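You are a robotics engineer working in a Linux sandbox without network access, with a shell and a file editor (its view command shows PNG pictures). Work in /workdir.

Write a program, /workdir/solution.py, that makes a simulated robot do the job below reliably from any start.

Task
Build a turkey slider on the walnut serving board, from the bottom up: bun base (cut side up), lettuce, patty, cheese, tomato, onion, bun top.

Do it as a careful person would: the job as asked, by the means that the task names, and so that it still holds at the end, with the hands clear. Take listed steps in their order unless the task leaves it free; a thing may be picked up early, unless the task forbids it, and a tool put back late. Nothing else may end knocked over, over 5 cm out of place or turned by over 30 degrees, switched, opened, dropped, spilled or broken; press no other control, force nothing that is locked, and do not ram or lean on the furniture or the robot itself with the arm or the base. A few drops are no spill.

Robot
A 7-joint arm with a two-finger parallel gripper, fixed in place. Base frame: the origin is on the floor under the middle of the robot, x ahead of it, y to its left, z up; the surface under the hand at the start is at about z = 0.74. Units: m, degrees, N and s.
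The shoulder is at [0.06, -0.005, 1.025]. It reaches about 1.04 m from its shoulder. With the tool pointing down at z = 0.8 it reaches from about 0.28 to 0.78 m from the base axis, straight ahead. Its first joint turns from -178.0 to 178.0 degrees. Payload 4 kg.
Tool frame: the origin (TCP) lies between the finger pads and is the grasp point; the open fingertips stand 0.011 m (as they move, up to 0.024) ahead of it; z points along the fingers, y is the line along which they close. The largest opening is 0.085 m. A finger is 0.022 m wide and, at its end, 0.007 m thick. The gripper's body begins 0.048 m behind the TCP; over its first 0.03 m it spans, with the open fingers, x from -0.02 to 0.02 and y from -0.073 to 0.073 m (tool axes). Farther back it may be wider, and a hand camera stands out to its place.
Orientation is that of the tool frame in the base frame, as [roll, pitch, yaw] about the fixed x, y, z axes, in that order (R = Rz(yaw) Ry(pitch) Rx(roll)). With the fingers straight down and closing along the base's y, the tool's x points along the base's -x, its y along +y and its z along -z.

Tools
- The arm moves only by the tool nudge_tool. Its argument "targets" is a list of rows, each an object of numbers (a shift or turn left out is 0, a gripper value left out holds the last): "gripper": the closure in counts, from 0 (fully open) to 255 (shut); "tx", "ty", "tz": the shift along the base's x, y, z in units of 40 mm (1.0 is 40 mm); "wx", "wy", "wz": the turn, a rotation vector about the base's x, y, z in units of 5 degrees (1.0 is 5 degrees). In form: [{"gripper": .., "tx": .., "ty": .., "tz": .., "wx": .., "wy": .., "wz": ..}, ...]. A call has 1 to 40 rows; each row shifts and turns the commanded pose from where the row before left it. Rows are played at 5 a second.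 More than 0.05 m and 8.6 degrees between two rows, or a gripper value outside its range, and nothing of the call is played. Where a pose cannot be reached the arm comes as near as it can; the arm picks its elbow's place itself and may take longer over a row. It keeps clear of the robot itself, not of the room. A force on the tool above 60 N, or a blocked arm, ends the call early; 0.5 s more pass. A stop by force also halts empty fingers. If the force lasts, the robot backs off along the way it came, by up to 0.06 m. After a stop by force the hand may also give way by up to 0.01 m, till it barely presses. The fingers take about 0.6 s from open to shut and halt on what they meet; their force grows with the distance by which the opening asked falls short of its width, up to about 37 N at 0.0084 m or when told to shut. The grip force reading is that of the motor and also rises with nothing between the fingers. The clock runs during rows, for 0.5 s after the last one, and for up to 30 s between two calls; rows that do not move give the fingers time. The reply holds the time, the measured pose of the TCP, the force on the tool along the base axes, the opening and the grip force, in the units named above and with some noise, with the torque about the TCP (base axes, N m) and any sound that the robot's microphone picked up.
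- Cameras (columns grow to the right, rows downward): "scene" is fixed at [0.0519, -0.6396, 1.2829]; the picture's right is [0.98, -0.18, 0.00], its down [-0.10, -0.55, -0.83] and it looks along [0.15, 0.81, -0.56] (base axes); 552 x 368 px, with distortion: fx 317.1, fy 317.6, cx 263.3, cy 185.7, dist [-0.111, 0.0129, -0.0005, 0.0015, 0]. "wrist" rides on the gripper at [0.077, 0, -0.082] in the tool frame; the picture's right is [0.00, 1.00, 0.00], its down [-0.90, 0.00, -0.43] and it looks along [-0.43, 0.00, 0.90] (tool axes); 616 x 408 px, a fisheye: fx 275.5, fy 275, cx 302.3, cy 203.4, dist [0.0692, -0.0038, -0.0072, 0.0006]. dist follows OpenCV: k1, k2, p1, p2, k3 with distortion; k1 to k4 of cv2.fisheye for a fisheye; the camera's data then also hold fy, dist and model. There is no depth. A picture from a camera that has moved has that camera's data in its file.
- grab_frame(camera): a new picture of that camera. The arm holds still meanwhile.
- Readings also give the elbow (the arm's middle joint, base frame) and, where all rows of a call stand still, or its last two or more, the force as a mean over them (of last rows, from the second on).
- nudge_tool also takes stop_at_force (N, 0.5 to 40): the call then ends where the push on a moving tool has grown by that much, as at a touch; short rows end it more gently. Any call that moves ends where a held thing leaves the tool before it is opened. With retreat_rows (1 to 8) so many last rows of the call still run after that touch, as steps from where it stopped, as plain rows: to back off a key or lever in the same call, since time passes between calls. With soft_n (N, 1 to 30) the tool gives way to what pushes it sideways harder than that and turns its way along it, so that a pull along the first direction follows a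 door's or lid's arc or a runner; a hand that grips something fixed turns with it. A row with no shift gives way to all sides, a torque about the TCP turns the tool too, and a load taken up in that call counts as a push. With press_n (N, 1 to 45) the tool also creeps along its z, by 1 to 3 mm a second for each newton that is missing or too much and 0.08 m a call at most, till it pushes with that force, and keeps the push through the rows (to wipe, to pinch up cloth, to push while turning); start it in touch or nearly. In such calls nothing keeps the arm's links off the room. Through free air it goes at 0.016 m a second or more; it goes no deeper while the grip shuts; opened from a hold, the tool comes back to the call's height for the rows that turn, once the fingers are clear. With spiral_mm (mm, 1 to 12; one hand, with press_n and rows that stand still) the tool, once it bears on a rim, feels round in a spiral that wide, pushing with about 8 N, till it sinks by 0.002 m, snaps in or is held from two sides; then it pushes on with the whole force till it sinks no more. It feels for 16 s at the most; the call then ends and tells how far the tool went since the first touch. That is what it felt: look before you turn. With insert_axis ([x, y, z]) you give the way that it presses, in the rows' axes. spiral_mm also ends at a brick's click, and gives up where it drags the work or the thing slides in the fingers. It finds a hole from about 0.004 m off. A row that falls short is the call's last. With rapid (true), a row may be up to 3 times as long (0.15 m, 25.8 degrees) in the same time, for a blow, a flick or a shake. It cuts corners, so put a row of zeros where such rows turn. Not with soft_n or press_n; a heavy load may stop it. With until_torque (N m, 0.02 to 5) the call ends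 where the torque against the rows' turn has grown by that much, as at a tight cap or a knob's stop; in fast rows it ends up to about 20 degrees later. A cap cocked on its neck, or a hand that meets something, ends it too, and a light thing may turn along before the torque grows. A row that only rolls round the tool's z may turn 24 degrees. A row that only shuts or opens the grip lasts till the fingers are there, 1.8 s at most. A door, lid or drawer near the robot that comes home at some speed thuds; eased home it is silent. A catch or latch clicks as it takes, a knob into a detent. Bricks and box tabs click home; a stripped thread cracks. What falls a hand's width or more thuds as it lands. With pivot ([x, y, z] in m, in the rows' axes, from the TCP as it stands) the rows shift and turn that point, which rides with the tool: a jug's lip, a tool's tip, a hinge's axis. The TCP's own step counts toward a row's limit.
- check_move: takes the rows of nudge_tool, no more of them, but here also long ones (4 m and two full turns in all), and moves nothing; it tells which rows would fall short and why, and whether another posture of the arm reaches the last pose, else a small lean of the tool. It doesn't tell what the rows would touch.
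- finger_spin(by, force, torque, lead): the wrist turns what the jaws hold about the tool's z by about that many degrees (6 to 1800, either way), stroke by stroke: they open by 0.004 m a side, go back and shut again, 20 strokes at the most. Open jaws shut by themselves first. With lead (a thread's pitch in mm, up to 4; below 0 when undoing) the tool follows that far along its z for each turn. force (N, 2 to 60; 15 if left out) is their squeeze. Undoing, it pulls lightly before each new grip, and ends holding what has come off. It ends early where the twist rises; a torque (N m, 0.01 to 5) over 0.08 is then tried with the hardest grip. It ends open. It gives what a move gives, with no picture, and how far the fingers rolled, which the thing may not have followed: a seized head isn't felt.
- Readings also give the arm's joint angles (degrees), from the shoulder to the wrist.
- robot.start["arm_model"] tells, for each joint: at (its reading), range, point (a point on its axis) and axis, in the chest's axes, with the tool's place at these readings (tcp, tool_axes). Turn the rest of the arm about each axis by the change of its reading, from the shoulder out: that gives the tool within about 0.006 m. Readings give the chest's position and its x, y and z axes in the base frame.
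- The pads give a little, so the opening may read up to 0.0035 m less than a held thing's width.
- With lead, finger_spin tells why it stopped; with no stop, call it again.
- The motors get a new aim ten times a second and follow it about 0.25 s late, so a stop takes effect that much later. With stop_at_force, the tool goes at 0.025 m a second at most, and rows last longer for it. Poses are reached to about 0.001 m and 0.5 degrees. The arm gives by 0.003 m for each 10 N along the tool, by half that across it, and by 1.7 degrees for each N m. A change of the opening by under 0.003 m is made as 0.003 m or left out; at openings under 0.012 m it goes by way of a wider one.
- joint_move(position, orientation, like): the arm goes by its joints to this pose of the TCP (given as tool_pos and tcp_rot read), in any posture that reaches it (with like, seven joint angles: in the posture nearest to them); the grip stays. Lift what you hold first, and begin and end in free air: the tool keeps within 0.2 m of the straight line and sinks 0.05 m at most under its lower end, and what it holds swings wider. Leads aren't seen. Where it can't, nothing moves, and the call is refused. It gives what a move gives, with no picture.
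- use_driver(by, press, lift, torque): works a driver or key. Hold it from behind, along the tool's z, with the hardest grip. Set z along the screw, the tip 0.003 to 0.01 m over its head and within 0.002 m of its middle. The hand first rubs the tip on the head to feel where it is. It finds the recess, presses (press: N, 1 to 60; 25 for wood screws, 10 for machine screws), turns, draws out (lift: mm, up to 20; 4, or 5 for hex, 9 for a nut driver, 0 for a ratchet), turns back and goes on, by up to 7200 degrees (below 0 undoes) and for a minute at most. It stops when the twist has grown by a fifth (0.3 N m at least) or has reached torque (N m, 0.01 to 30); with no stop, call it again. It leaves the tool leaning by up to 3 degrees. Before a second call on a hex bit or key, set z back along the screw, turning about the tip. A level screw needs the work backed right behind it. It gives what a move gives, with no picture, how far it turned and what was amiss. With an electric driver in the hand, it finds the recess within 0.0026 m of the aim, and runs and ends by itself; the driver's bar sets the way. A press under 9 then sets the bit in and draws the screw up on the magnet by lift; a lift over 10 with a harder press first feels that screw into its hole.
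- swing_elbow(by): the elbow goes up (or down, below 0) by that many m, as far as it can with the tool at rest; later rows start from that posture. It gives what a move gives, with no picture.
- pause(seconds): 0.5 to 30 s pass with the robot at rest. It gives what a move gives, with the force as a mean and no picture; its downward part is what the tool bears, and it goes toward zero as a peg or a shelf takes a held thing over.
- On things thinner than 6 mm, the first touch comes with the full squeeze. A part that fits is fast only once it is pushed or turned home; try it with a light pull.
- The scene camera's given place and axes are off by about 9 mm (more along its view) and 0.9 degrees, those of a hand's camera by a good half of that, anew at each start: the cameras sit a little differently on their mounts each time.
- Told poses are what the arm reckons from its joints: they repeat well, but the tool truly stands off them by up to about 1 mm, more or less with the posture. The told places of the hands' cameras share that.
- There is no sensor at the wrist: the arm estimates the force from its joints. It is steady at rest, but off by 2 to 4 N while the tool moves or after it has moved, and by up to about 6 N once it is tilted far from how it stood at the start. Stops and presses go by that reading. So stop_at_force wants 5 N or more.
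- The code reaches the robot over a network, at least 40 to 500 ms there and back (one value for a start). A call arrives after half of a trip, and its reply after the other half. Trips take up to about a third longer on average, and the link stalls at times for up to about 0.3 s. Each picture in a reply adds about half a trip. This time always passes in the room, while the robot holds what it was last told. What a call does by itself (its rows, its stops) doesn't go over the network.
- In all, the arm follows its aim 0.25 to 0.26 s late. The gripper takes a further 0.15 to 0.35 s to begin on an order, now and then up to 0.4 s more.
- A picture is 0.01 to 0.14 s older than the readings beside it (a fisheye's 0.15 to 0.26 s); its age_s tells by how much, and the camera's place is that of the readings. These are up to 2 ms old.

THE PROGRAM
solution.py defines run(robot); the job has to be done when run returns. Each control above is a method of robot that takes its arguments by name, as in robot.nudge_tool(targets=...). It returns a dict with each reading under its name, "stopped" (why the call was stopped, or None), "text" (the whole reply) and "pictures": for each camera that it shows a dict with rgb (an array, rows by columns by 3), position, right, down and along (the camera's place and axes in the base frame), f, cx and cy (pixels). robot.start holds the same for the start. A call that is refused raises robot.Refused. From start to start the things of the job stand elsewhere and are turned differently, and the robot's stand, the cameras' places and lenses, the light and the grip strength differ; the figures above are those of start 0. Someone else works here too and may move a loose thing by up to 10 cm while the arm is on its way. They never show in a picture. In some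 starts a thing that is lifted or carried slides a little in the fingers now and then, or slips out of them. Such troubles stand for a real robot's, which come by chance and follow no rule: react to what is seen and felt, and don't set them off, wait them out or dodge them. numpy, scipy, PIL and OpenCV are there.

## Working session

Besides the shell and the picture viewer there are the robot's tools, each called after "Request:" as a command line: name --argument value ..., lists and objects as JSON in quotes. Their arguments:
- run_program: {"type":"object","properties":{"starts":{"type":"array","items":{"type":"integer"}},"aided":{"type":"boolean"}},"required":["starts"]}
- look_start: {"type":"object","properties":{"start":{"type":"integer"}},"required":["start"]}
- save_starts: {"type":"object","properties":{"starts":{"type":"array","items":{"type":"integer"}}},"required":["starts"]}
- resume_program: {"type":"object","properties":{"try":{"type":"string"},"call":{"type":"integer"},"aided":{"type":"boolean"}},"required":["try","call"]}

Start 0 reads:
clock: 0.0
tool_pos: [0.4352, -0.1486, 1.0617]
tcp_rot: [-180.0, 0.1, 179.9]
wrist_force: [0.0, 0.0, 0.0]
ft_torque: [0.0, 0.0, 0.0]
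grip_width: 0.0851
finger_force: 0.2
joint angles: [-3.1, 13.3, 24.1, 89.2, -5.6, 78.6, -152.3]
elbow: [0.1589, -0.011, 1.4339]
chest position: [0.0001, -0.0001, 1.0247]
chest axes: [[1.0, -0.0002, 0.0], [0.0002, 1.0, 0.0], [0.0, 0.0, 1.0]]
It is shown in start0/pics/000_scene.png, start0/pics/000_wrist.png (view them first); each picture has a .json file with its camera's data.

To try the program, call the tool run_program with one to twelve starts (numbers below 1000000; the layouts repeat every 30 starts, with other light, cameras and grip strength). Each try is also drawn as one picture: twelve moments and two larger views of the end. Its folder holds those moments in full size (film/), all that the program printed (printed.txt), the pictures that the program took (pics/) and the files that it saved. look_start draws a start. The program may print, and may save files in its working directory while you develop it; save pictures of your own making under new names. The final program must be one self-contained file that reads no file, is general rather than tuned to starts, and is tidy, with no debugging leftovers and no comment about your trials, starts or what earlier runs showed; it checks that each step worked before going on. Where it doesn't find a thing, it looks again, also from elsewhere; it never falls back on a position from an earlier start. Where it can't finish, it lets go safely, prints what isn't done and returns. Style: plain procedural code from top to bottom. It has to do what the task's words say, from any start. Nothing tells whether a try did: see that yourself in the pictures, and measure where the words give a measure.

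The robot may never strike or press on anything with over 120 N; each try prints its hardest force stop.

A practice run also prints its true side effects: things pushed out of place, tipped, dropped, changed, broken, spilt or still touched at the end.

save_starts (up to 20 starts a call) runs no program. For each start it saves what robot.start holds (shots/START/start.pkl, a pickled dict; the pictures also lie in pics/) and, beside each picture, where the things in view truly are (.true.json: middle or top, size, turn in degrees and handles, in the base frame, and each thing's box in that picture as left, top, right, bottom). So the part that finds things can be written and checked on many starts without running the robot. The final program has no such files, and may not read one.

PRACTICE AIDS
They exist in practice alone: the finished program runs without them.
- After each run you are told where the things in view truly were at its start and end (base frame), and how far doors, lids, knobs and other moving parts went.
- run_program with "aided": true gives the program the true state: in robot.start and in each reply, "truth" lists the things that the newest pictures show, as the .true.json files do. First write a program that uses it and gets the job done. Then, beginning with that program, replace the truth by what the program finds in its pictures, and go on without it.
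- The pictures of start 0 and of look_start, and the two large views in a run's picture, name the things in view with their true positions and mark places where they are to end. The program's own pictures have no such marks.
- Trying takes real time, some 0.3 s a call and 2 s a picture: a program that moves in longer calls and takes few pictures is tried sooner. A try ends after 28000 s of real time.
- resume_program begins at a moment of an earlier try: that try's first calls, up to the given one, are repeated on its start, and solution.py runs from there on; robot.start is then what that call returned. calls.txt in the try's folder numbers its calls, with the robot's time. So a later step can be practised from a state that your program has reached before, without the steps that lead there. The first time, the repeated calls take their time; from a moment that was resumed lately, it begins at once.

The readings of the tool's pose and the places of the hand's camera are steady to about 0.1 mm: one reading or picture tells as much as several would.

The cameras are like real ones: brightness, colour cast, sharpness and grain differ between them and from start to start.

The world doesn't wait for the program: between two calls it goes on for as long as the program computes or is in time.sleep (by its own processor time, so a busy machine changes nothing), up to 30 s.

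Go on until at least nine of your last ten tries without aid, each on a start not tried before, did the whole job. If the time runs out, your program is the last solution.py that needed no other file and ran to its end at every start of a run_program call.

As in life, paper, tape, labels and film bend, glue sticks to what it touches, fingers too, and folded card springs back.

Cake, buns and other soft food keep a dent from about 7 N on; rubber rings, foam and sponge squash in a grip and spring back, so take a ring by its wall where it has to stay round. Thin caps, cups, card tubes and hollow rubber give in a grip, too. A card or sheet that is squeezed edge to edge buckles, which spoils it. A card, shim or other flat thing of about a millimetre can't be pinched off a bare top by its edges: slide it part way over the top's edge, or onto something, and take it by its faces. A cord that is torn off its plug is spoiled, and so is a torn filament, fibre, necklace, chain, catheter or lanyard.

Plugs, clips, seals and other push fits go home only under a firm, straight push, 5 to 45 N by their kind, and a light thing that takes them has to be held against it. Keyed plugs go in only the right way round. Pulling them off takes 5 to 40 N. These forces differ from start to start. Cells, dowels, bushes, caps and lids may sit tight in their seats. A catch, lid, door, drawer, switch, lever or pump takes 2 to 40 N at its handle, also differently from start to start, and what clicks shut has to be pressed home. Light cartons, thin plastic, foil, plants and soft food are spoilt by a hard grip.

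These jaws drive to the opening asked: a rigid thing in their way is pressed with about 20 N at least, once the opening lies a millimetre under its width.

```bash
cd /workdir; ls -laR . | head -50; cat start0/pics/*.json; nproc; free -g; python3 -c "import cv2, numpy, scipy; print(cv2.__version__, numpy.__version__, scipy.__version__)"; pip list 2>/dev/null
```

```text
.:
total 16
drwxr-xr-x  4 agent agent 4096 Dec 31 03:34 .
drwxr-xr-x 22 root  root  4096 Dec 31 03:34 ..
drwxr-xr-x  2 agent agent 4096 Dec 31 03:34 pics
drwxr-xr-x  3 agent agent 4096 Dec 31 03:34 start0

./pics:
total 8
drwxr-xr-x 2 agent agent 4096 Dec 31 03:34 .
drwxr-xr-x 4 agent agent 4096 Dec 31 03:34 ..

./start0:
total 12
drwxr-xr-x 3 agent agent 4096 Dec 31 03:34 .
drwxr-xr-x 4 agent agent 4096 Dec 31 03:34 ..
drwxr-xr-x 2 agent agent 4096 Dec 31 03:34 pics

./start0/pics:
total 624
drwxr-xr-x 2 agent agent   4096 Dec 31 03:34 .
drwxr-xr-x 3 agent agent   4096 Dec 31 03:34 ..
-rw-r--r-- 1 agent agent    275 Jan  1  1970 000_scene.json
-rw-r--r-- 1 agent agent 288743 Jan  1  1970 000_scene.png
-rw-r--r-- 1 agent agent    270 Jan  1  1970 000_wrist.json
-rw-r--r-- 1 agent agent 331292 Jan  1  1970 000_wrist.png
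{"position": [0.0519, -0.6396, 1.2829], "right": [0.984, -0.178, 0.0], "down": [-0.0998, -0.5516, -0.8281], "along": [0.1474, 0.8149, -0.5606], "f": 317.1, "cx": 263.3, "cy": 185.7, "fy": 317.6, "dist": [-0.111, 0.0129, -0.0005, 0.0015, 0], "model": "radial", "age_s": 0.113}{"position": [0.3588, -0.1483, 1.1434], "right": [0.0007, 1.0, 0.0004], "down": [0.9018, -0.0008, 0.4322], "along": [0.4322, -0.0, -0.9018], "f": 275.5, "cx": 302.3, "cy": 203.4, "fy": 275.0, "dist": [0.0692, -0.0038, -0.0072, 0.0006], "model": "fisheye", "age_s": 0.19}2
               total        used        free      shared  buff/cache   available
Mem:               3           0           3           0           0           3
Swap:              0           0           0
4.12.0 2.3.5 1.16.1
```

View /workdir/start0/pics/000_scene.png

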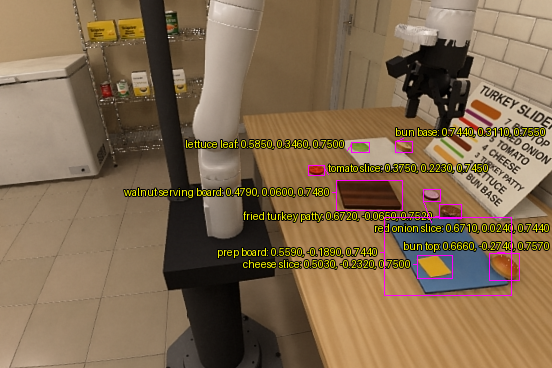

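View /workdir/start0/pics/000_wrist.png

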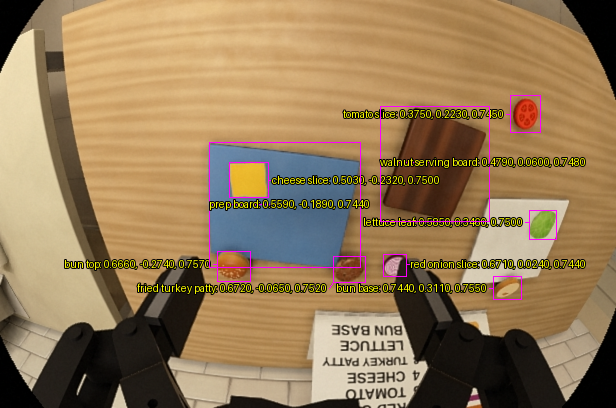

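Request:
save_starts --starts '[0,1,2,3,4,5,6,7,8,9,10,11,12,13,14,15,16,17,18,19]'

```text
shots/0: start.pkl, pics/000_scene.true.json, pics/000_wrist.true.json
shots/1: start.pkl, pics/000_scene.true.json, pics/000_wrist.true.json
shots/2: start.pkl, pics/000_scene.true.json, pics/000_wrist.true.json
shots/3: start.pkl, pics/000_scene.true.json, pics/000_wrist.true.json
shots/4: start.pkl, pics/000_scene.true.json, pics/000_wrist.true.json
shots/5: start.pkl, pics/000_scene.true.json, pics/000_wrist.true.json
shots/6: start.pkl, pics/000_scene.true.json, pics/000_wrist.true.json
shots/7: start.pkl, pics/000_scene.true.json, pics/000_wrist.true.json
shots/8: start.pkl, pics/000_scene.true.json, pics/000_wrist.true.json
shots/9: start.pkl, pics/000_scene.true.json, pics/000_wrist.true.json
shots/10: start.pkl, pics/000_scene.true.json, pics/000_wrist.true.json
shots/11: start.pkl, pics/000_scene.true.json, pics/000_wrist.true.json
shots/12: start.pkl, pics/000_scene.true.json, pics/000_wrist.true.json
shots/13: start.pkl, pics/000_scene.true.json, pics/000_wrist.true.json
shots/14: start.pkl, pics/000_scene.true.json, pics/000_wrist.true.json
shots/15: start.pkl, pics/000_scene.true.json, pics/000_wrist.true.json
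shots/16: start.pkl, pics/000_scene.true.json, pics/000_wrist.true.json
shots/17: start.pkl, pics/000_scene.true.json, pics/000_wrist.true.json
shots/18: start.pkl, pics/000_scene.true.json, pics/000_wrist.true.json
shots/19: start.pkl, pics/000_scene.true.json, pics/000_wrist.true.json
```

Request:
look_start --start 1

```text
clock: 0.0
tool_pos: [0.3328, 0.3168, 1.0234]
tcp_rot: [-179.9, 0.0, 179.9]
wrist_force: [0.0, 0.0, 0.0]
ft_torque: [0.0, 0.0, 0.0]
grip_width: 0.0853
finger_force: 0.0
joint angles: [47.3, 16.5, -2.4, 91.2, 0.7, 72.4, 130.2]
elbow: [0.1449, 0.0841, 1.4279]
chest position: [0.0, 0.0001, 1.0248]
chest axes: [[1.0, -0.0002, 0.0], [0.0002, 1.0, 0.0], [0.0, 0.0, 1.0]]
pictures: runs/002_start1/pics/000_scene.png, runs/002_start1/pics/000_wrist.png
```

Request:
save_starts --starts '[20,21,22,23,24,25,26,27,28,29,30,31,32,33,34,35,36,37,38,39]'

```text
shots/20: start.pkl, pics/000_scene.true.json, pics/000_wrist.true.json
shots/21: start.pkl, pics/000_scene.true.json, pics/000_wrist.true.json
shots/22: start.pkl, pics/000_scene.true.json, pics/000_wrist.true.json
shots/23: start.pkl, pics/000_scene.true.json, pics/000_wrist.true.json
shots/24: start.pkl, pics/000_scene.true.json, pics/000_wrist.true.json
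shots/25: start.pkl, pics/000_scene.true.json, pics/000_wrist.true.json
shots/26: start.pkl, pics/000_scene.true.json, pics/000_wrist.true.json
shots/27: start.pkl, pics/000_scene.true.json, pics/000_wrist.true.json
shots/28: start.pkl, pics/000_scene.true.json, pics/000_wrist.true.json
shots/29: start.pkl, pics/000_scene.true.json, pics/000_wrist.true.json
shots/30: start.pkl, pics/000_scene.true.json, pics/000_wrist.true.json
shots/31: start.pkl, pics/000_scene.true.json, pics/000_wrist.true.json
shots/32: start.pkl, pics/000_scene.true.json, pics/000_wrist.true.json
shots/33: start.pkl, pics/000_scene.true.json, pics/000_wrist.true.json
shots/34: start.pkl, pics/000_scene.true.json, pics/000_wrist.true.json
shots/35: start.pkl, pics/000_scene.true.json, pics/000_wrist.true.json
shots/36: start.pkl, pics/000_scene.true.json, pics/000_wrist.true.json
shots/37: start.pkl, pics/000_scene.true.json, pics/000_wrist.true.json
shots/38: start.pkl, pics/000_scene.true.json, pics/000_wrist.true.json
shots/39: start.pkl, pics/000_scene.true.json, pics/000_wrist.true.json
```

```bash
cd /workdir; ls shots/0 shots/0/pics; cat shots/0/pics/000_scene.true.json; echo; cat shots/0/pics/000_wrist.true.json; python3 -c "
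import pickle
d=pickle.load(open('shots/0/start.pkl','rb'))
for k,v in d.items():
    if k=='pictures':
        for c,p in v.items(): print(c,{a:(b if a!='rgb' else b.shape) for a,b in p.items()})
    else: print(k,v)
"
```

```text
shots/0:
pics
start.pkl

shots/0/pics:
000_scene.json
000_scene.png
000_scene.true.json
000_wrist.json
000_wrist.png
000_wrist.true.json
{"time_s": 0.0, "things": [{"name": "bun base", "centre": [0.744, 0.311, 0.755], "corners": [[0.773, 0.319, 0.754], [0.733, 0.338, 0.757], [0.717, 0.3, 0.756], [0.756, 0.284, 0.756]], "top_z": 0.769, "box": [395, 141, 412, 152]}, {"name": "lettuce leaf", "centre": [0.585, 0.346, 0.75], "corners": [[0.616, 0.369, 0.751], [0.564, 0.378, 0.751], [0.556, 0.323, 0.751], [0.605, 0.315, 0.751]], "top_z": 0.751, "own_corners": [[0.564, 0.378, 0.751], [0.556, 0.323, 0.751], [0.605, 0.315, 0.751], [0.616, 0.369, 0.751]], "lies_open": 1.0, "box": [351, 142, 369, 152]}, {"name": "fried turkey patty", "centre": [0.672, -0.065, 0.752], "corners": [[0.699, -0.059, 0.748], [0.67, -0.037, 0.745], [0.644, -0.066, 0.754], [0.672, -0.093, 0.758]], "top_z": 0.763, "box": [439, 204, 461, 218]}, {"name": "cheese slice", "centre": [0.503, -0.232, 0.75], "corners": [[0.531, -0.259, 0.75], [0.53, -0.204, 0.75], [0.476, -0.206, 0.75], [0.477, -0.26, 0.75]], "top_z": 0.75, "own_corners": [[0.476, -0.206, 0.75], [0.477, -0.26, 0.75], [0.531, -0.259, 0.75], [0.53, -0.204, 0.75]], "lies_open": 1.0, "box": [417, 255, 452, 278]}, {"name": "tomato slice", "centre": [0.375, 0.223, 0.745], "corners": [[0.399, 0.231, 0.744], [0.367, 0.247, 0.745], [0.351, 0.215, 0.744], [0.383, 0.199, 0.745]], "top_z": 0.749, "box": [308, 165, 324, 175]}, {"name": "red onion slice", "centre": [0.671, 0.024, 0.744], "corners": [[0.694, 0.026, 0.744], [0.669, 0.048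, 0.744], [0.647, 0.022, 0.744], [0.673, 0.001, 0.744]], "top_z": 0.748, "box": [423, 189, 440, 201]}, {"name": "bun top", "centre": [0.666, -0.274, 0.757], "corners": [[0.688, -0.292, 0.748], [0.683, -0.251, 0.75], [0.641, -0.256, 0.754], [0.646, -0.298, 0.752]], "top_z": 0.774, "box": [489, 253, 519, 280]}, {"name": "walnut serving board", "centre": [0.479, 0.06, 0.748], "size": [0.16, 0.13, 0.016], "yaw": -12.0, "tilt": 0, "foot_top_z": [0.74, 0.756], "box": [336, 180, 402, 210]}, {"name": "prep board", "centre": [0.559, -0.189, 0.744], "size": [0.23, 0.2, 0.009], "yaw": -97.0, "tilt": 0, "foot_top_z": [0.74, 0.749], "box": [384, 217, 511, 295]}]}
{"time_s": 0.0, "things": [{"name": "bun base", "centre": [0.744, 0.311, 0.755], "corners": [[0.773, 0.319, 0.754], [0.733, 0.338, 0.757], [0.717, 0.3, 0.756], [0.756, 0.284, 0.756]], "top_z": 0.769, "box": [493, 276, 521, 299]}, {"name": "lettuce leaf", "centre": [0.585, 0.346, 0.75], "corners": [[0.616, 0.369, 0.751], [0.564, 0.378, 0.751], [0.556, 0.323, 0.751], [0.605, 0.315, 0.751]], "top_z": 0.751, "own_corners": [[0.564, 0.378, 0.751], [0.556, 0.323, 0.751], [0.605, 0.315, 0.751], [0.616, 0.369, 0.751]], "lies_open": 1.0, "box": [529, 210, 556, 239]}, {"name": "fried turkey patty", "centre": [0.672, -0.065, 0.752], "corners": [[0.699, -0.059, 0.748], [0.67, -0.037, 0.745], [0.644, -0.066, 0.754], [0.672, -0.093, 0.758]], "top_z": 0.763, "box": [333, 256, 365, 282]}, {"name": "cheese slice", "centre": [0.503, -0.232, 0.75], "corners": [[0.531, -0.259, 0.75], [0.53, -0.204, 0.75], [0.476, -0.206, 0.75], [0.477, -0.26, 0.75]], "top_z": 0.75, "own_corners": [[0.476, -0.206, 0.75], [0.477, -0.26, 0.75], [0.531, -0.259, 0.75], [0.53, -0.204, 0.75]], "lies_open": 1.0, "box": [229, 162, 268, 197]}, {"name": "tomato slice", "centre":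 [0.375, 0.223, 0.745], "corners": [[0.399, 0.231, 0.744], [0.367, 0.247, 0.745], [0.351, 0.215, 0.744], [0.383, 0.199, 0.745]], "top_z": 0.749, "box": [510, 95, 540, 132]}, {"name": "red onion slice", "centre": [0.671, 0.024, 0.744], "corners": [[0.694, 0.026, 0.744], [0.669, 0.048, 0.744], [0.647, 0.022, 0.744], [0.673, 0.001, 0.744]], "top_z": 0.748, "box": [383, 254, 406, 276]}, {"name": "bun top", "centre": [0.666, -0.274, 0.757], "corners": [[0.688, -0.292, 0.748], [0.683, -0.251, 0.75], [0.641, -0.256, 0.754], [0.646, -0.298, 0.752]], "top_z": 0.774, "box": [217, 251, 250, 281]}, {"name": "walnut serving board", "centre": [0.479, 0.06, 0.748], "size": [0.16, 0.13, 0.016], "yaw": -12.0, "tilt": 0, "foot_top_z": [0.74, 0.756], "box": [380, 106, 489, 221]}, {"name": "prep board", "centre": [0.559, -0.189, 0.744], "size": [0.23, 0.2, 0.009], "yaw": -97.0, "tilt": 0, "foot_top_z": [0.74, 0.749], "box": [209, 142, 360, 267]}]}stopped None
text clock: 0.0
tool_pos: [0.4352, -0.1486, 1.0617]
tcp_rot: [-180.0, 0.1, 179.9]
wrist_force: [0.0, 0.0, 0.0]
ft_torque: [0.0, 0.0, 0.0]
grip_width: 0.0851
finger_force: 0.2
joint angles: [-3.1, 13.3, 24.1, 89.2, -5.6, 78.6, -152.3]
elbow: [0.1589, -0.011, 1.4339]
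chest position: [0.0001, -0.0001, 1.0247]
chest axes: [[1.0, -0.0002, 0.0], [0.0002, 1.0, 0.0], [0.0, 0.0, 1.0]]
clock 0.0
tool_pos [0.4352, -0.1486, 1.0617]
tcp_rot [-180.0, 0.1, 179.9]
wrist_force [0.0, 0.0, 0.0]
ft_torque [0.0, 0.0, 0.0]
grip_width 0.0851
finger_force 0.2
joint angles [-3.1, 13.3, 24.1, 89.2, -5.6, 78.6, -152.3]
elbow [0.1589, -0.011, 1.4339]
chest position [0.0001, -0.0001, 1.0247]
chest axes [[1.0, -0.0002, 0.0], [0.0002, 1.0, 0.0], [0.0, 0.0, 1.0]]
scene {'position': array([ 0.0519, -0.6396,  1.2829]), 'right': array([ 0.984, -0.178,  0.   ]), 'down': array([-0.0998, -0.5516, -0.8281]), 'along': array([ 0.1474,  0.8149, -0.5606]), 'f': 317.1, 'cx': 263.3, 'cy': 185.7, 'fy': 317.6, 'dist': array([-0.111 ,  0.0129, -0.0005,  0.0015,  0.    ]), 'model': 'radial', 'age_s': 0.113, 'rgb': (368, 552, 3)}
wrist {'position': array([ 0.3588, -0.1483,  1.1434]), 'right': array([7.e-04, 1.e+00, 4.e-04]), 'down': array([ 9.018e-01, -8.000e-04,  4.322e-01]), 'along': array([ 0.4322, -0.    , -0.9018]), 'f': 275.5, 'cx': 302.3, 'cy': 203.4, 'fy': 275.0, 'dist': array([ 0.0692, -0.0038, -0.0072,  0.0006]), 'model': 'fisheye', 'age_s': 0.19, 'rgb': (408, 616, 3)}
arm_model {'at': [-3.11, 13.33, 24.09, 89.2, -5.55, 78.6, -152.33], 'range': [[-175.0, 175.0], [-126.0, 126.0], [-175.0, 175.0], [2.0, 145.0], [-175.0, 175.0], [-117.0, 117.0], [-175.0, 175.0]], 'point': [[0.06, 0.0, -0.1284], [0.0597, -0.0054, 0.0], [0.1078, -0.0144, 0.2047], [0.1591, -0.0113, 0.4088], [0.3428, -0.1007, 0.3672], [0.4349, -0.1488, 0.3464], [0.4351, -0.1486, 0.1789]], 'axis': [[0.0, 0.0, 1.0], [0.0543, 0.9985, 0.0], [-0.2302, 0.0125, -0.9731], [0.4461, 0.89, -0.0941], [-0.868, 0.4559, 0.1968], [0.4651, 0.8853, 0.0008], [-0.0011, -0.0003, 1.0]], 'slides': [False, False, False, False, False,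 False, False], 'tcp': [0.4353, -0.1486, 0.0369], 'tool_axes': [[-1.0, 0.0008, -0.0011], [0.0008, 1.0, 0.0003], [0.0011, 0.0003, -1.0]]}
```

View /workdir/runs/002_start1/pics/000_scene.png

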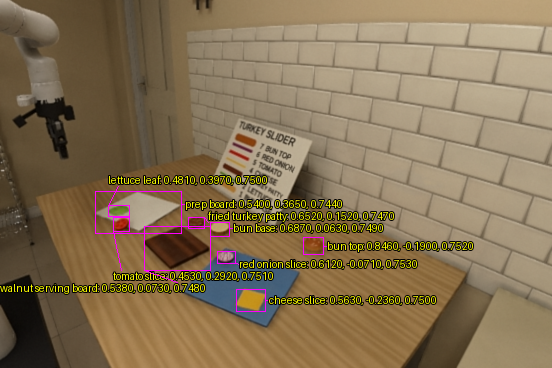

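View /workdir/runs/002_start1/pics/000_wrist.png

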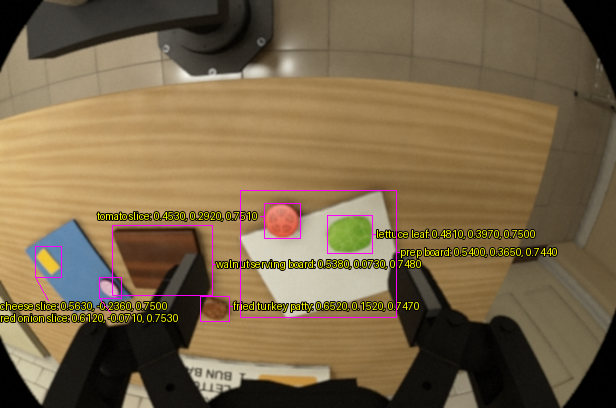

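```bash
cd /workdir; mkdir -p dev; cat > dev/mont.py <<'E'
import pickle, numpy as np, cv2
for cam in ['scene','wrist']:
    for g in range(0,30,6):
        ims=[]
        for s in range(g,g+6):
            d=pickle.load(open(f'shots/{s}/start.pkl','rb'))
            im=d['pictures'][cam]['rgb'][:,:,::-1].copy()
            cv2.putText(im,str(s),(5,25),0,0.9,(0,255,255),2)
            ims.append(im)
        print(cam,[i.shape for i in ims])
        h=max(i.shape[0] for i in ims); w=max(i.shape[1] for i in ims)
        ims=[np.pad(i,((0,h-i.shape[0]),(0,w-i.shape[1]),(0,0))) for i in ims]
        cv2.imwrite(f'dev/m_{cam}_{g}.png',np.vstack([np.hstack(ims[:3]),np.hstack(ims[3:])]))
E
python3 dev/mont.py
python3 - <<'E'
import json,pickle,numpy as np
for s in range(30):
    d=pickle.load(open(f'/workdir/shots/{s}/start.pkl','rb'))
    T={}
    for c in ['scene','wrist']:
        for t in json.load(open(f'/workdir/shots/{s}/pics/000_{c}.true.json'))['things']:
            T[t['name']+(str(t['centre']) if 'prep' in t['name'] else '')]=t
    print(s,d['tool_pos'],d['tcp_rot'],d['pictures']['scene']['position'])
    if s<4:
      for n,t in T.items():
        print('    ',n,t['centre'],t.get('top_z'),t.get('size'),t.get('yaw'),{k:v for k,v in t.items() if k not in('name','centre','corners','top_z','box','size','yaw','own_corners')})
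E
```

```text
scene [(368, 552, 3), (368, 552, 3), (368, 552, 3), (368, 552, 3), (368, 552, 3), (368, 552, 3)]
scene [(368, 552, 3), (368, 552, 3), (368, 552, 3), (368, 552, 3), (368, 552, 3), (368, 552, 3)]
scene [(368, 552, 3), (368, 552, 3), (368, 552, 3), (368, 552, 3), (368, 552, 3), (368, 552, 3)]
scene [(368, 552, 3), (368, 552, 3), (368, 552, 3), (368, 552, 3), (368, 552, 3), (368, 552, 3)]
scene [(368, 552, 3), (368, 552, 3), (368, 552, 3), (368, 552, 3), (368, 552, 3), (368, 552, 3)]
wrist [(408, 616, 3), (408, 616, 3), (408, 616, 3), (408, 616, 3), (408, 616, 3), (408, 616, 3)]
wrist [(408, 616, 3), (408, 616, 3), (408, 616, 3), (408, 616, 3), (408, 616, 3), (408, 616, 3)]
wrist [(408, 616, 3), (408, 616, 3), (408, 616, 3), (408, 616, 3), (408, 616, 3), (408, 616, 3)]
wrist [(408, 616, 3), (408, 616, 3), (408, 616, 3), (408, 616, 3), (408, 616, 3), (408, 616, 3)]
wrist [(408, 616, 3), (408, 616, 3), (408, 616, 3), (408, 616, 3), (408, 616, 3), (408, 616, 3)]
0 [0.4352, -0.1486, 1.0617] [-180.0, 0.1, 179.9] [ 0.0519 -0.6396  1.2829]
     bun base [0.744, 0.311, 0.755] 0.769 None None {}
     lettuce leaf [0.585, 0.346, 0.75] 0.751 None None {'lies_open': 1.0}
     fried turkey patty [0.672, -0.065, 0.752] 0.763 None None {}
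     cheese slice [0.503, -0.232, 0.75] 0.75 None None {'lies_open': 1.0}
     tomato slice [0.375, 0.223, 0.745] 0.749 None None {}
     red onion slice [0.671, 0.024, 0.744] 0.748 None None {}
     bun top [0.666, -0.274, 0.757] 0.774 None None {}
     walnut serving board [0.479, 0.06, 0.748] None [0.16, 0.13, 0.016] -12.0 {'tilt': 0, 'foot_top_z': [0.74, 0.756]}
     prep board[0.559, -0.189, 0.744] [0.559, -0.189, 0.744] None [0.23, 0.2, 0.009] -97.0 {'tilt': 0, 'foot_top_z': [0.74, 0.749]}
1 [0.3328, 0.3168, 1.0234] [-179.9, 0.0, 179.9] [ 0.2279 -0.6413  1.2849]
     bun base [0.687, 0.063, 0.749] 0.757 None None {}
     lettuce leaf [0.481, 0.397, 0.75] 0.751 None None {'lies_open': 1.0}
     fried turkey patty [0.652, 0.152, 0.747] 0.755 None None {}
     cheese slice [0.563, -0.236, 0.75] 0.75 None None {'lies_open': 1.0}
     tomato slice [0.453, 0.292, 0.751] 0.763 None None {}
     red onion slice [0.612, -0.071, 0.753] 0.757 None None {}
     bun top [0.846, -0.19, 0.752] 0.768 None None {}
     walnut serving board [0.538, 0.073, 0.748] None [0.16, 0.13, 0.016] 92.0 {'tilt': 0, 'foot_top_z': [0.74, 0.756]}
     prep board[0.54, 0.365, 0.744] [0.54, 0.365, 0.744] None [0.23, 0.2, 0.009] -70.0 {'tilt': 0, 'foot_top_z': [0.74, 0.749]}
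2 [0.5354, 0.0924, 1.0057] [-180.0, 0.0, 179.9] [0.2273 0.497  1.4399]
     bun base [0.499, 0.308, 0.758] 0.766 None None {}
     lettuce leaf [0.566, 0.396, 0.75] 0.751 None None {'lies_open': 1.0}
     fried turkey patty [0.52, 0.126, 0.747] 0.755 None None {}
     cheese slice [0.534, -0.26, 0.75] 0.75 None None {'lies_open': 1.0}
     tomato slice [0.689, 0.348, 0.753] 0.758 None None {}
     red onion slice [0.642, -0.2, 0.753] 0.757 None None {}
     bun top [0.463, -0.13, 0.761] 0.777 None None {}
     walnut serving board [0.661, 0.069, 0.748] None [0.16, 0.13, 0.016] 100.0 {'tilt': 0, 'foot_top_z': [0.74, 0.756]}
     prep board[0.587, 0.333, 0.744] [0.587, 0.333, 0.744] None [0.23, 0.2, 0.009] -113.0 {'tilt': 0, 'foot_top_z': [0.74, 0.749]}
     prep board[0.558, -0.194, 0.744] [0.558, -0.194, 0.744] None [0.23, 0.2, 0.009] -65.0 {'tilt': 0, 'foot_top_z': [0.74, 0.749]}
     recipe card [0.862, -0.001, 0.873] None [0.42, 0.18, 0.266] -85.0 {'tilt': 0, 'foot_top_z': [0.74, 1.006]}
3 [0.4293, -0.164, 1.0697] [-180.0, 0.0, 179.9] [0.401  0.4907 1.2813]
     bun base [0.47, -0.122, 0.758] 0.766 None None {}
     lettuce leaf [0.522, 0.325, 0.75] 0.751 None None {'lies_open': 1.0}
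     fried turkey patty [0.628, -0.312, 0.754] 0.767 None None {}
     cheese slice [0.497, -0.26, 0.75] 0.75 None None {'lies_open': 1.0}
     tomato slice [0.606, -0.023, 0.745] 0.749 None None {}
     red onion slice [0.698, 0.067, 0.744] 0.748 None None {}
     bun top [0.597, -0.111, 0.761] 0.777 None None {}
     walnut serving board [0.418, 0.041, 0.748] None [0.16, 0.13, 0.016] 22.0 {'tilt': 0, 'foot_top_z': [0.74, 0.756]}
     prep board[0.537, -0.202, 0.744] [0.537, -0.202, 0.744] None [0.23, 0.2, 0.009] -80.0 {'tilt': 0, 'foot_top_z': [0.74, 0.749]}
4 [0.4598, 0.0055, 1.0481] [-180.0, 0.0, 179.9] [ 0.0539 -0.4906  1.2823]
5 [0.46, -0.0001, 1.0859] [180.0, 0.0, 179.9] [ 0.226  -0.6414  1.4426]
6 [0.3382, -0.3114, 1.0116] [180.0, 0.1, 180.0] [0.0554 0.6402 1.2838]
7 [0.5077, 0.1858, 0.9795] [-180.0, 0.0, 180.0] [0.0575 0.6468 1.4401]
8 [0.4864, 0.1837, 1.004] [180.0, 0.0, 180.0] [ 0.06   -0.6437  1.2852]
9 [0.4167, 0.1956, 1.0491] [-180.0, 0.0, 179.9] [ 0.2278 -0.4951  1.4411]
10 [0.4386, 0.3213, 0.984] [180.0, 0.0, -179.9] [ 0.2194 -0.4913  1.4406]
11 [0.3595, -0.2823, 1.0159] [180.0, 0.0, 180.0] [0.0506 0.638  1.4457]
12 [0.4707, 0.0713, 1.0674] [-179.8, 0.0, 179.9] [0.0535 0.4902 1.2826]
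13 [0.459, -0.0242, 1.0268] [179.9, 0.0, -179.9] [ 0.2187 -0.6401  1.442 ]
14 [0.2041, 0.4121, 0.9991] [-180.0, 0.0, -180.0] [ 0.3964 -0.4894  1.4437]
15 [0.3516, 0.2871, 1.0548] [179.9, 0.0, 180.0] [ 0.054  -0.6386  1.2859]
16 [0.4989, -0.1052, 0.9984] [-180.0, -0.1, -180.0] [0.0562 0.4919 1.4424]
17 [0.3131, 0.3368, 1.0507] [-180.0, 0.0, 180.0] [ 0.2267 -0.4918  1.2828]
18 [0.4933, -0.2281, 1.0549] [180.0, 0.0, -180.0] [0.4033 0.4915 1.2811]
19 [0.5411, 0.0577, 1.0107] [180.0, 0.0, 179.9] [ 0.2234 -0.6408  1.2819]
20 [0.4569, 0.0499, 1.0642] [180.0, 0.0, 180.0] [ 0.2279 -0.4939  1.4419]
21 [0.2621, 0.4136, 1.0067] [179.9, 0.0, 179.9] [ 0.0492 -0.4907  1.4413]
22 [0.4566, 0.0556, 1.0851] [180.0, 0.0, -180.0] [ 0.2199 -0.6376  1.2869]
23 [0.5347, -0.0971, 1.0309] [180.0, 0.0, -180.0] [ 0.3999 -0.6399  1.2821]
24 [0.3555, 0.3149, 1.0676] [-180.0, 0.0, 179.9] [ 0.0575 -0.6408  1.2852]
25 [0.4693, -0.0893, 1.0196] [-180.0, 0.0, -180.0] [ 0.056  -0.491   1.4432]
26 [0.4337, 0.1998, 1.0065] [179.9, 0.0, 179.9] [ 0.0565 -0.6422  1.4424]
27 [0.4473, 0.1059, 1.084] [-180.0, 0.0, 179.9] [ 0.0606 -0.6456  1.2844]
28 [0.4467, -0.1086, 1.062] [180.0, 0.0, -180.0] [0.3955 0.642  1.2811]
29 [0.4893, -0.2364, 0.995] [-180.0, 0.0, 179.9] [0.2264 0.4936 1.4409]
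```

View /workdir/dev/m_scene_0.png

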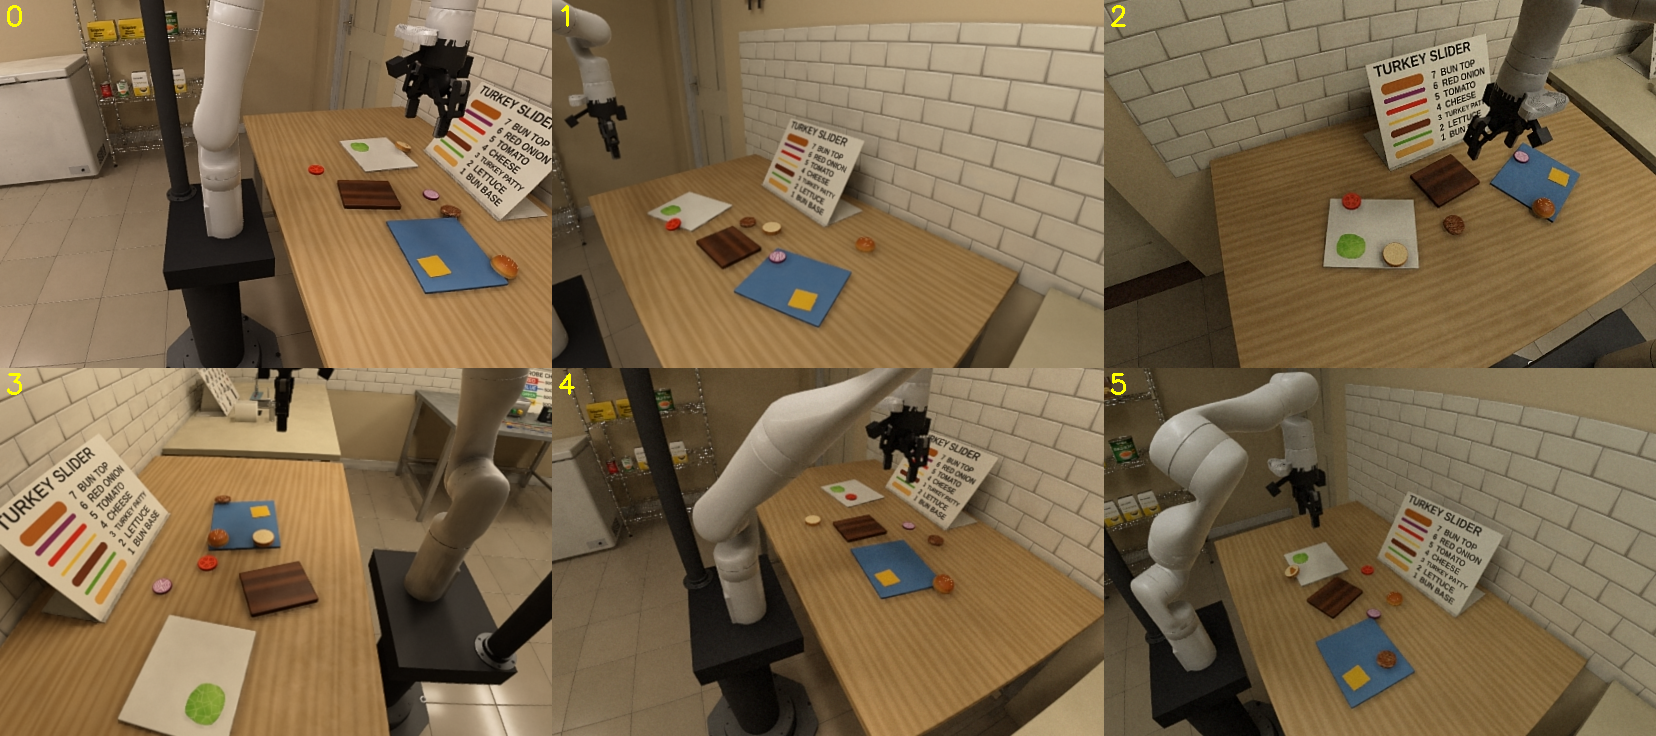

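View /workdir/dev/m_wrist_0.png

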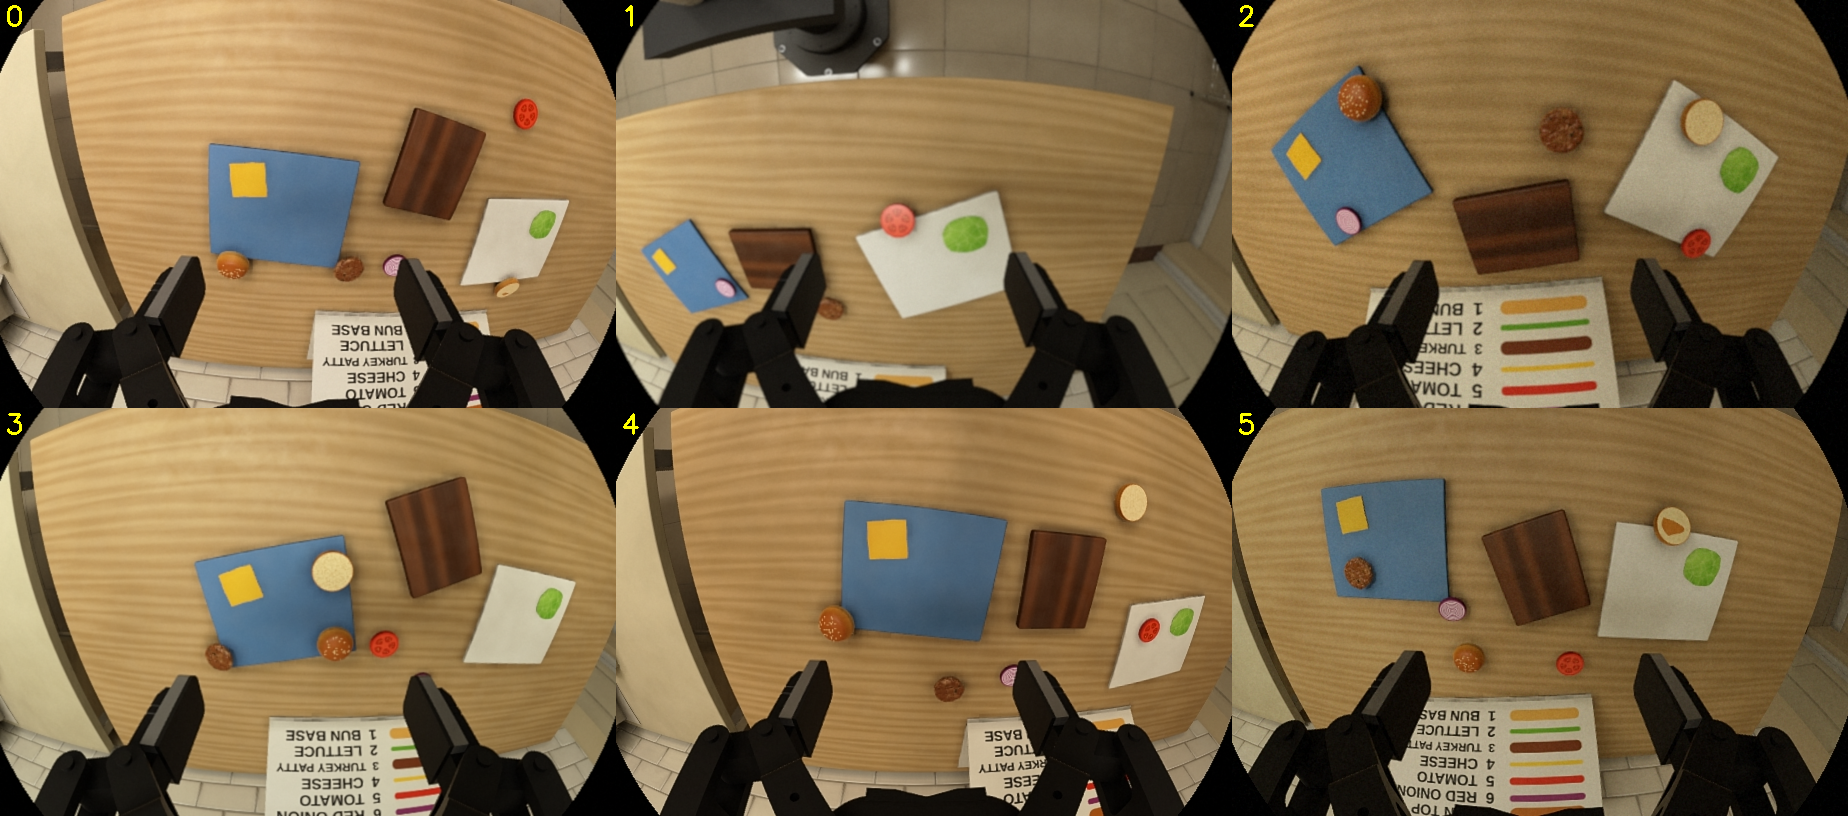

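```bash
cd /workdir; cat > dev/cam.py <<'E'
import numpy as np, cv2
def project(pic,P):
    P=np.asarray(P,float); sh=P.shape[:-1]; P=P.reshape(-1,3)-np.asarray(pic['position'])
    X=P@np.asarray(pic['right']);Y=P@np.asarray(pic['down']);Z=P@np.asarray(pic['along'])
    k=pic['dist']
    if pic['model']=='fisheye':
        r=np.hypot(X,Y)+1e-12; t=np.arctan2(r,Z); t2=t*t
        td=t*(1+t2*(k[0]+t2*(k[1]+t2*(k[2]+t2*k[3])))); x=X/r*td; y=Y/r*td
        bad=t>1.3
    else:
        bad=Z<0.01; Z=np.maximum(Z,0.01); a=X/Z;b=Y/Z;r2=a*a+b*b; g=1+r2*(k[0]+r2*(k[1]+r2*k[4]))
        x=a*g+2*k[2]*a*b+k[3]*(r2+2*a*a); y=b*g+k[2]*(r2+2*b*b)+2*k[3]*a*b; bad|=r2>2.5
    uv=np.stack([x*pic['f']+pic['cx'],y*pic['fy']+pic['cy']],-1); uv[bad]=-1000
    return uv.reshape(sh+(2,))
def ortho(pic,x0,x1,y0,y1,z,res):
    xs=np.arange(x1,x0,-res); ys=np.arange(y1,y0,-res)
    X,Y=np.meshgrid(xs,ys,indexing='ij')
    uv=project(pic,np.stack([X,Y,np.full_like(X,z)],-1)).astype(np.float32)
    return cv2.remap(pic['rgb'],uv[...,0],uv[...,1],cv2.INTER_LINEAR)
E
cat > dev/mont2.py <<'E'
import pickle, numpy as np, cv2, sys
sys.path.insert(0,'dev')
from cam import *
for g in range(0,30,15):
    ims=[]
    for s in range(g,g+15):
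        d=pickle.load(open(f'shots/{s}/start.pkl','rb'))
        im=ortho(d['pictures']['scene'],0.25,1.0,-0.55,0.65,0.75,0.002)[:,:,::-1].copy()
        cv2.putText(im,str(s),(5,25),0,0.9,(0,255,255),2)
        ims.append(im)
    cv2.imwrite(f'dev/o_{g}.png',np.vstack([np.hstack(ims[i:i+3]) for i in range(0,15,3)]))
E
python3 dev/mont2.py
python3 - <<'E'
import json,pickle,numpy as np
from collections import defaultdict
A=defaultdict(list)
for s in range(30):
    T={}
    for c in ['scene','wrist']:
        for t in json.load(open(f'/workdir/shots/{s}/pics/000_{c}.true.json'))['things']:
            T[t['name']+(str(t['centre'][1]>0) if 'prep' in t['name'] else '')]=t
    for n,t in T.items(): A[n].append((s,t))
for n,L in A.items():
    C=np.array([t['centre'] for s,t in L])
    print(n,len(L),C.min(0),C.max(0),'rmax',np.hypot(C[:,0],C[:,1]).max().round(3))
    if 'corners' in L[0][1]:
        K=np.array([t['corners'] for s,t in L])
        d=np.stack([np.linalg.norm(K[:,0]-K[:,2],axis=1),np.linalg.norm(K[:,1]-K[:,3],axis=1)],1)
        print('   diag',d.min(),d.max(),d.mean(),'z',sorted(set((t['centre'][2],t['top_z']) for s,t in L)))
    else: print('   ',set(tuple(t['size']) for s,t in L),[t['yaw'] for s,t in L])
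E
```

```text
bun base 30 [ 0.335 -0.122  0.749] [0.777 0.428 0.758] rmax 0.829
   diag 0.058146367040426576 0.06 0.0591842280724256 z [(0.749, 0.757), (0.754, 0.768), (0.754, 0.769), (0.755, 0.769), (0.755, 0.77), (0.755, 0.771), (0.757, 0.773), (0.758, 0.766)]
lettuce leaf 30 [0.46  0.254 0.75 ] [0.616 0.563 0.75 ] rmax 0.831
   diag 0.07479304780526062 0.07655063683601857 0.07555577852960539 z [(0.75, 0.751)]
fried turkey patty 30 [ 0.363 -0.362  0.747] [0.738 0.303 0.756] rmax 0.743
   diag 0.05481788029466303 0.05799137866959195 0.05654017416088168 z [(0.747, 0.755), (0.752, 0.763), (0.752, 0.764), (0.753, 0.766), (0.754, 0.767), (0.756, 0.764)]
cheese slice 30 [ 0.418 -0.362  0.75 ] [ 0.619 -0.031  0.75 ] rmax 0.678
   diag 0.07580237463298892 0.07733692520394128 0.07661479493910762 z [(0.75, 0.75)]
tomato slice 30 [ 0.375 -0.023  0.745] [0.741 0.489 0.753] rmax 0.788
   diag 0.0504479930225178 0.05241183072551467 0.05139411174008643 z [(0.745, 0.749), (0.749, 0.759), (0.75, 0.759), (0.751, 0.763), (0.752, 0.763), (0.753, 0.758)]
red onion slice 30 [ 0.419 -0.358  0.744] [0.755 0.31  0.753] rmax 0.836
   diag 0.046389654018972805 0.048093658625644235 0.04732992096477668 z [(0.744, 0.748), (0.749, 0.759), (0.751, 0.761), (0.753, 0.757)]
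bun top 30 [ 0.463 -0.368  0.752] [0.871 0.072 0.761] rmax 0.929
   diag 0.058549124673217844 0.06044005294504625 0.05960565454154376 z [(0.752, 0.768), (0.757, 0.774), (0.757, 0.775), (0.758, 0.775), (0.759, 0.776), (0.761, 0.777)]
walnut serving board 30 [ 0.418 -0.057  0.748] [0.679 0.241 0.748] rmax 0.692
    {(0.16, 0.13, 0.016)} [-12.0, 92.0, 100.0, 22.0, 179.0, 19.0, -118.0, 56.0, -93.0, 156.0, -39.0, -172.0, -7.0, -81.0, -179.0, -130.0, 101.0, -90.0, -168.0, -67.0, -90.0, -90.0, 179.0, -106.0, 60.0, -77.0, 89.0, -158.0, 57.0, -91.0]
prep boardFalse 16 [ 0.47  -0.336  0.744] [ 0.667 -0.011  0.744] rmax 0.685
    {(0.23, 0.2, 0.009)} [-97.0, -65.0, -80.0, -93.0, -96.0, -96.0, -117.0, -88.0, -97.0, -56.0, -115.0, -87.0, -102.0, -85.0, -97.0, -75.0]
prep boardTrue 16 [0.508 0.004 0.744] [0.651 0.465 0.744] rmax 0.753
    {(0.23, 0.2, 0.009)} [-70.0, -113.0, -97.0, -93.0, -99.0, -101.0, -61.0, -99.0, -104.0, -90.0, -72.0, -84.0, -107.0, -73.0, -95.0, -72.0]
recipe card 4 [ 0.862 -0.066  0.873] [0.901 0.17  0.873] rmax 0.912
    {(0.42, 0.18, 0.266)} [-85.0, -86.0, -93.0, -85.0]
```

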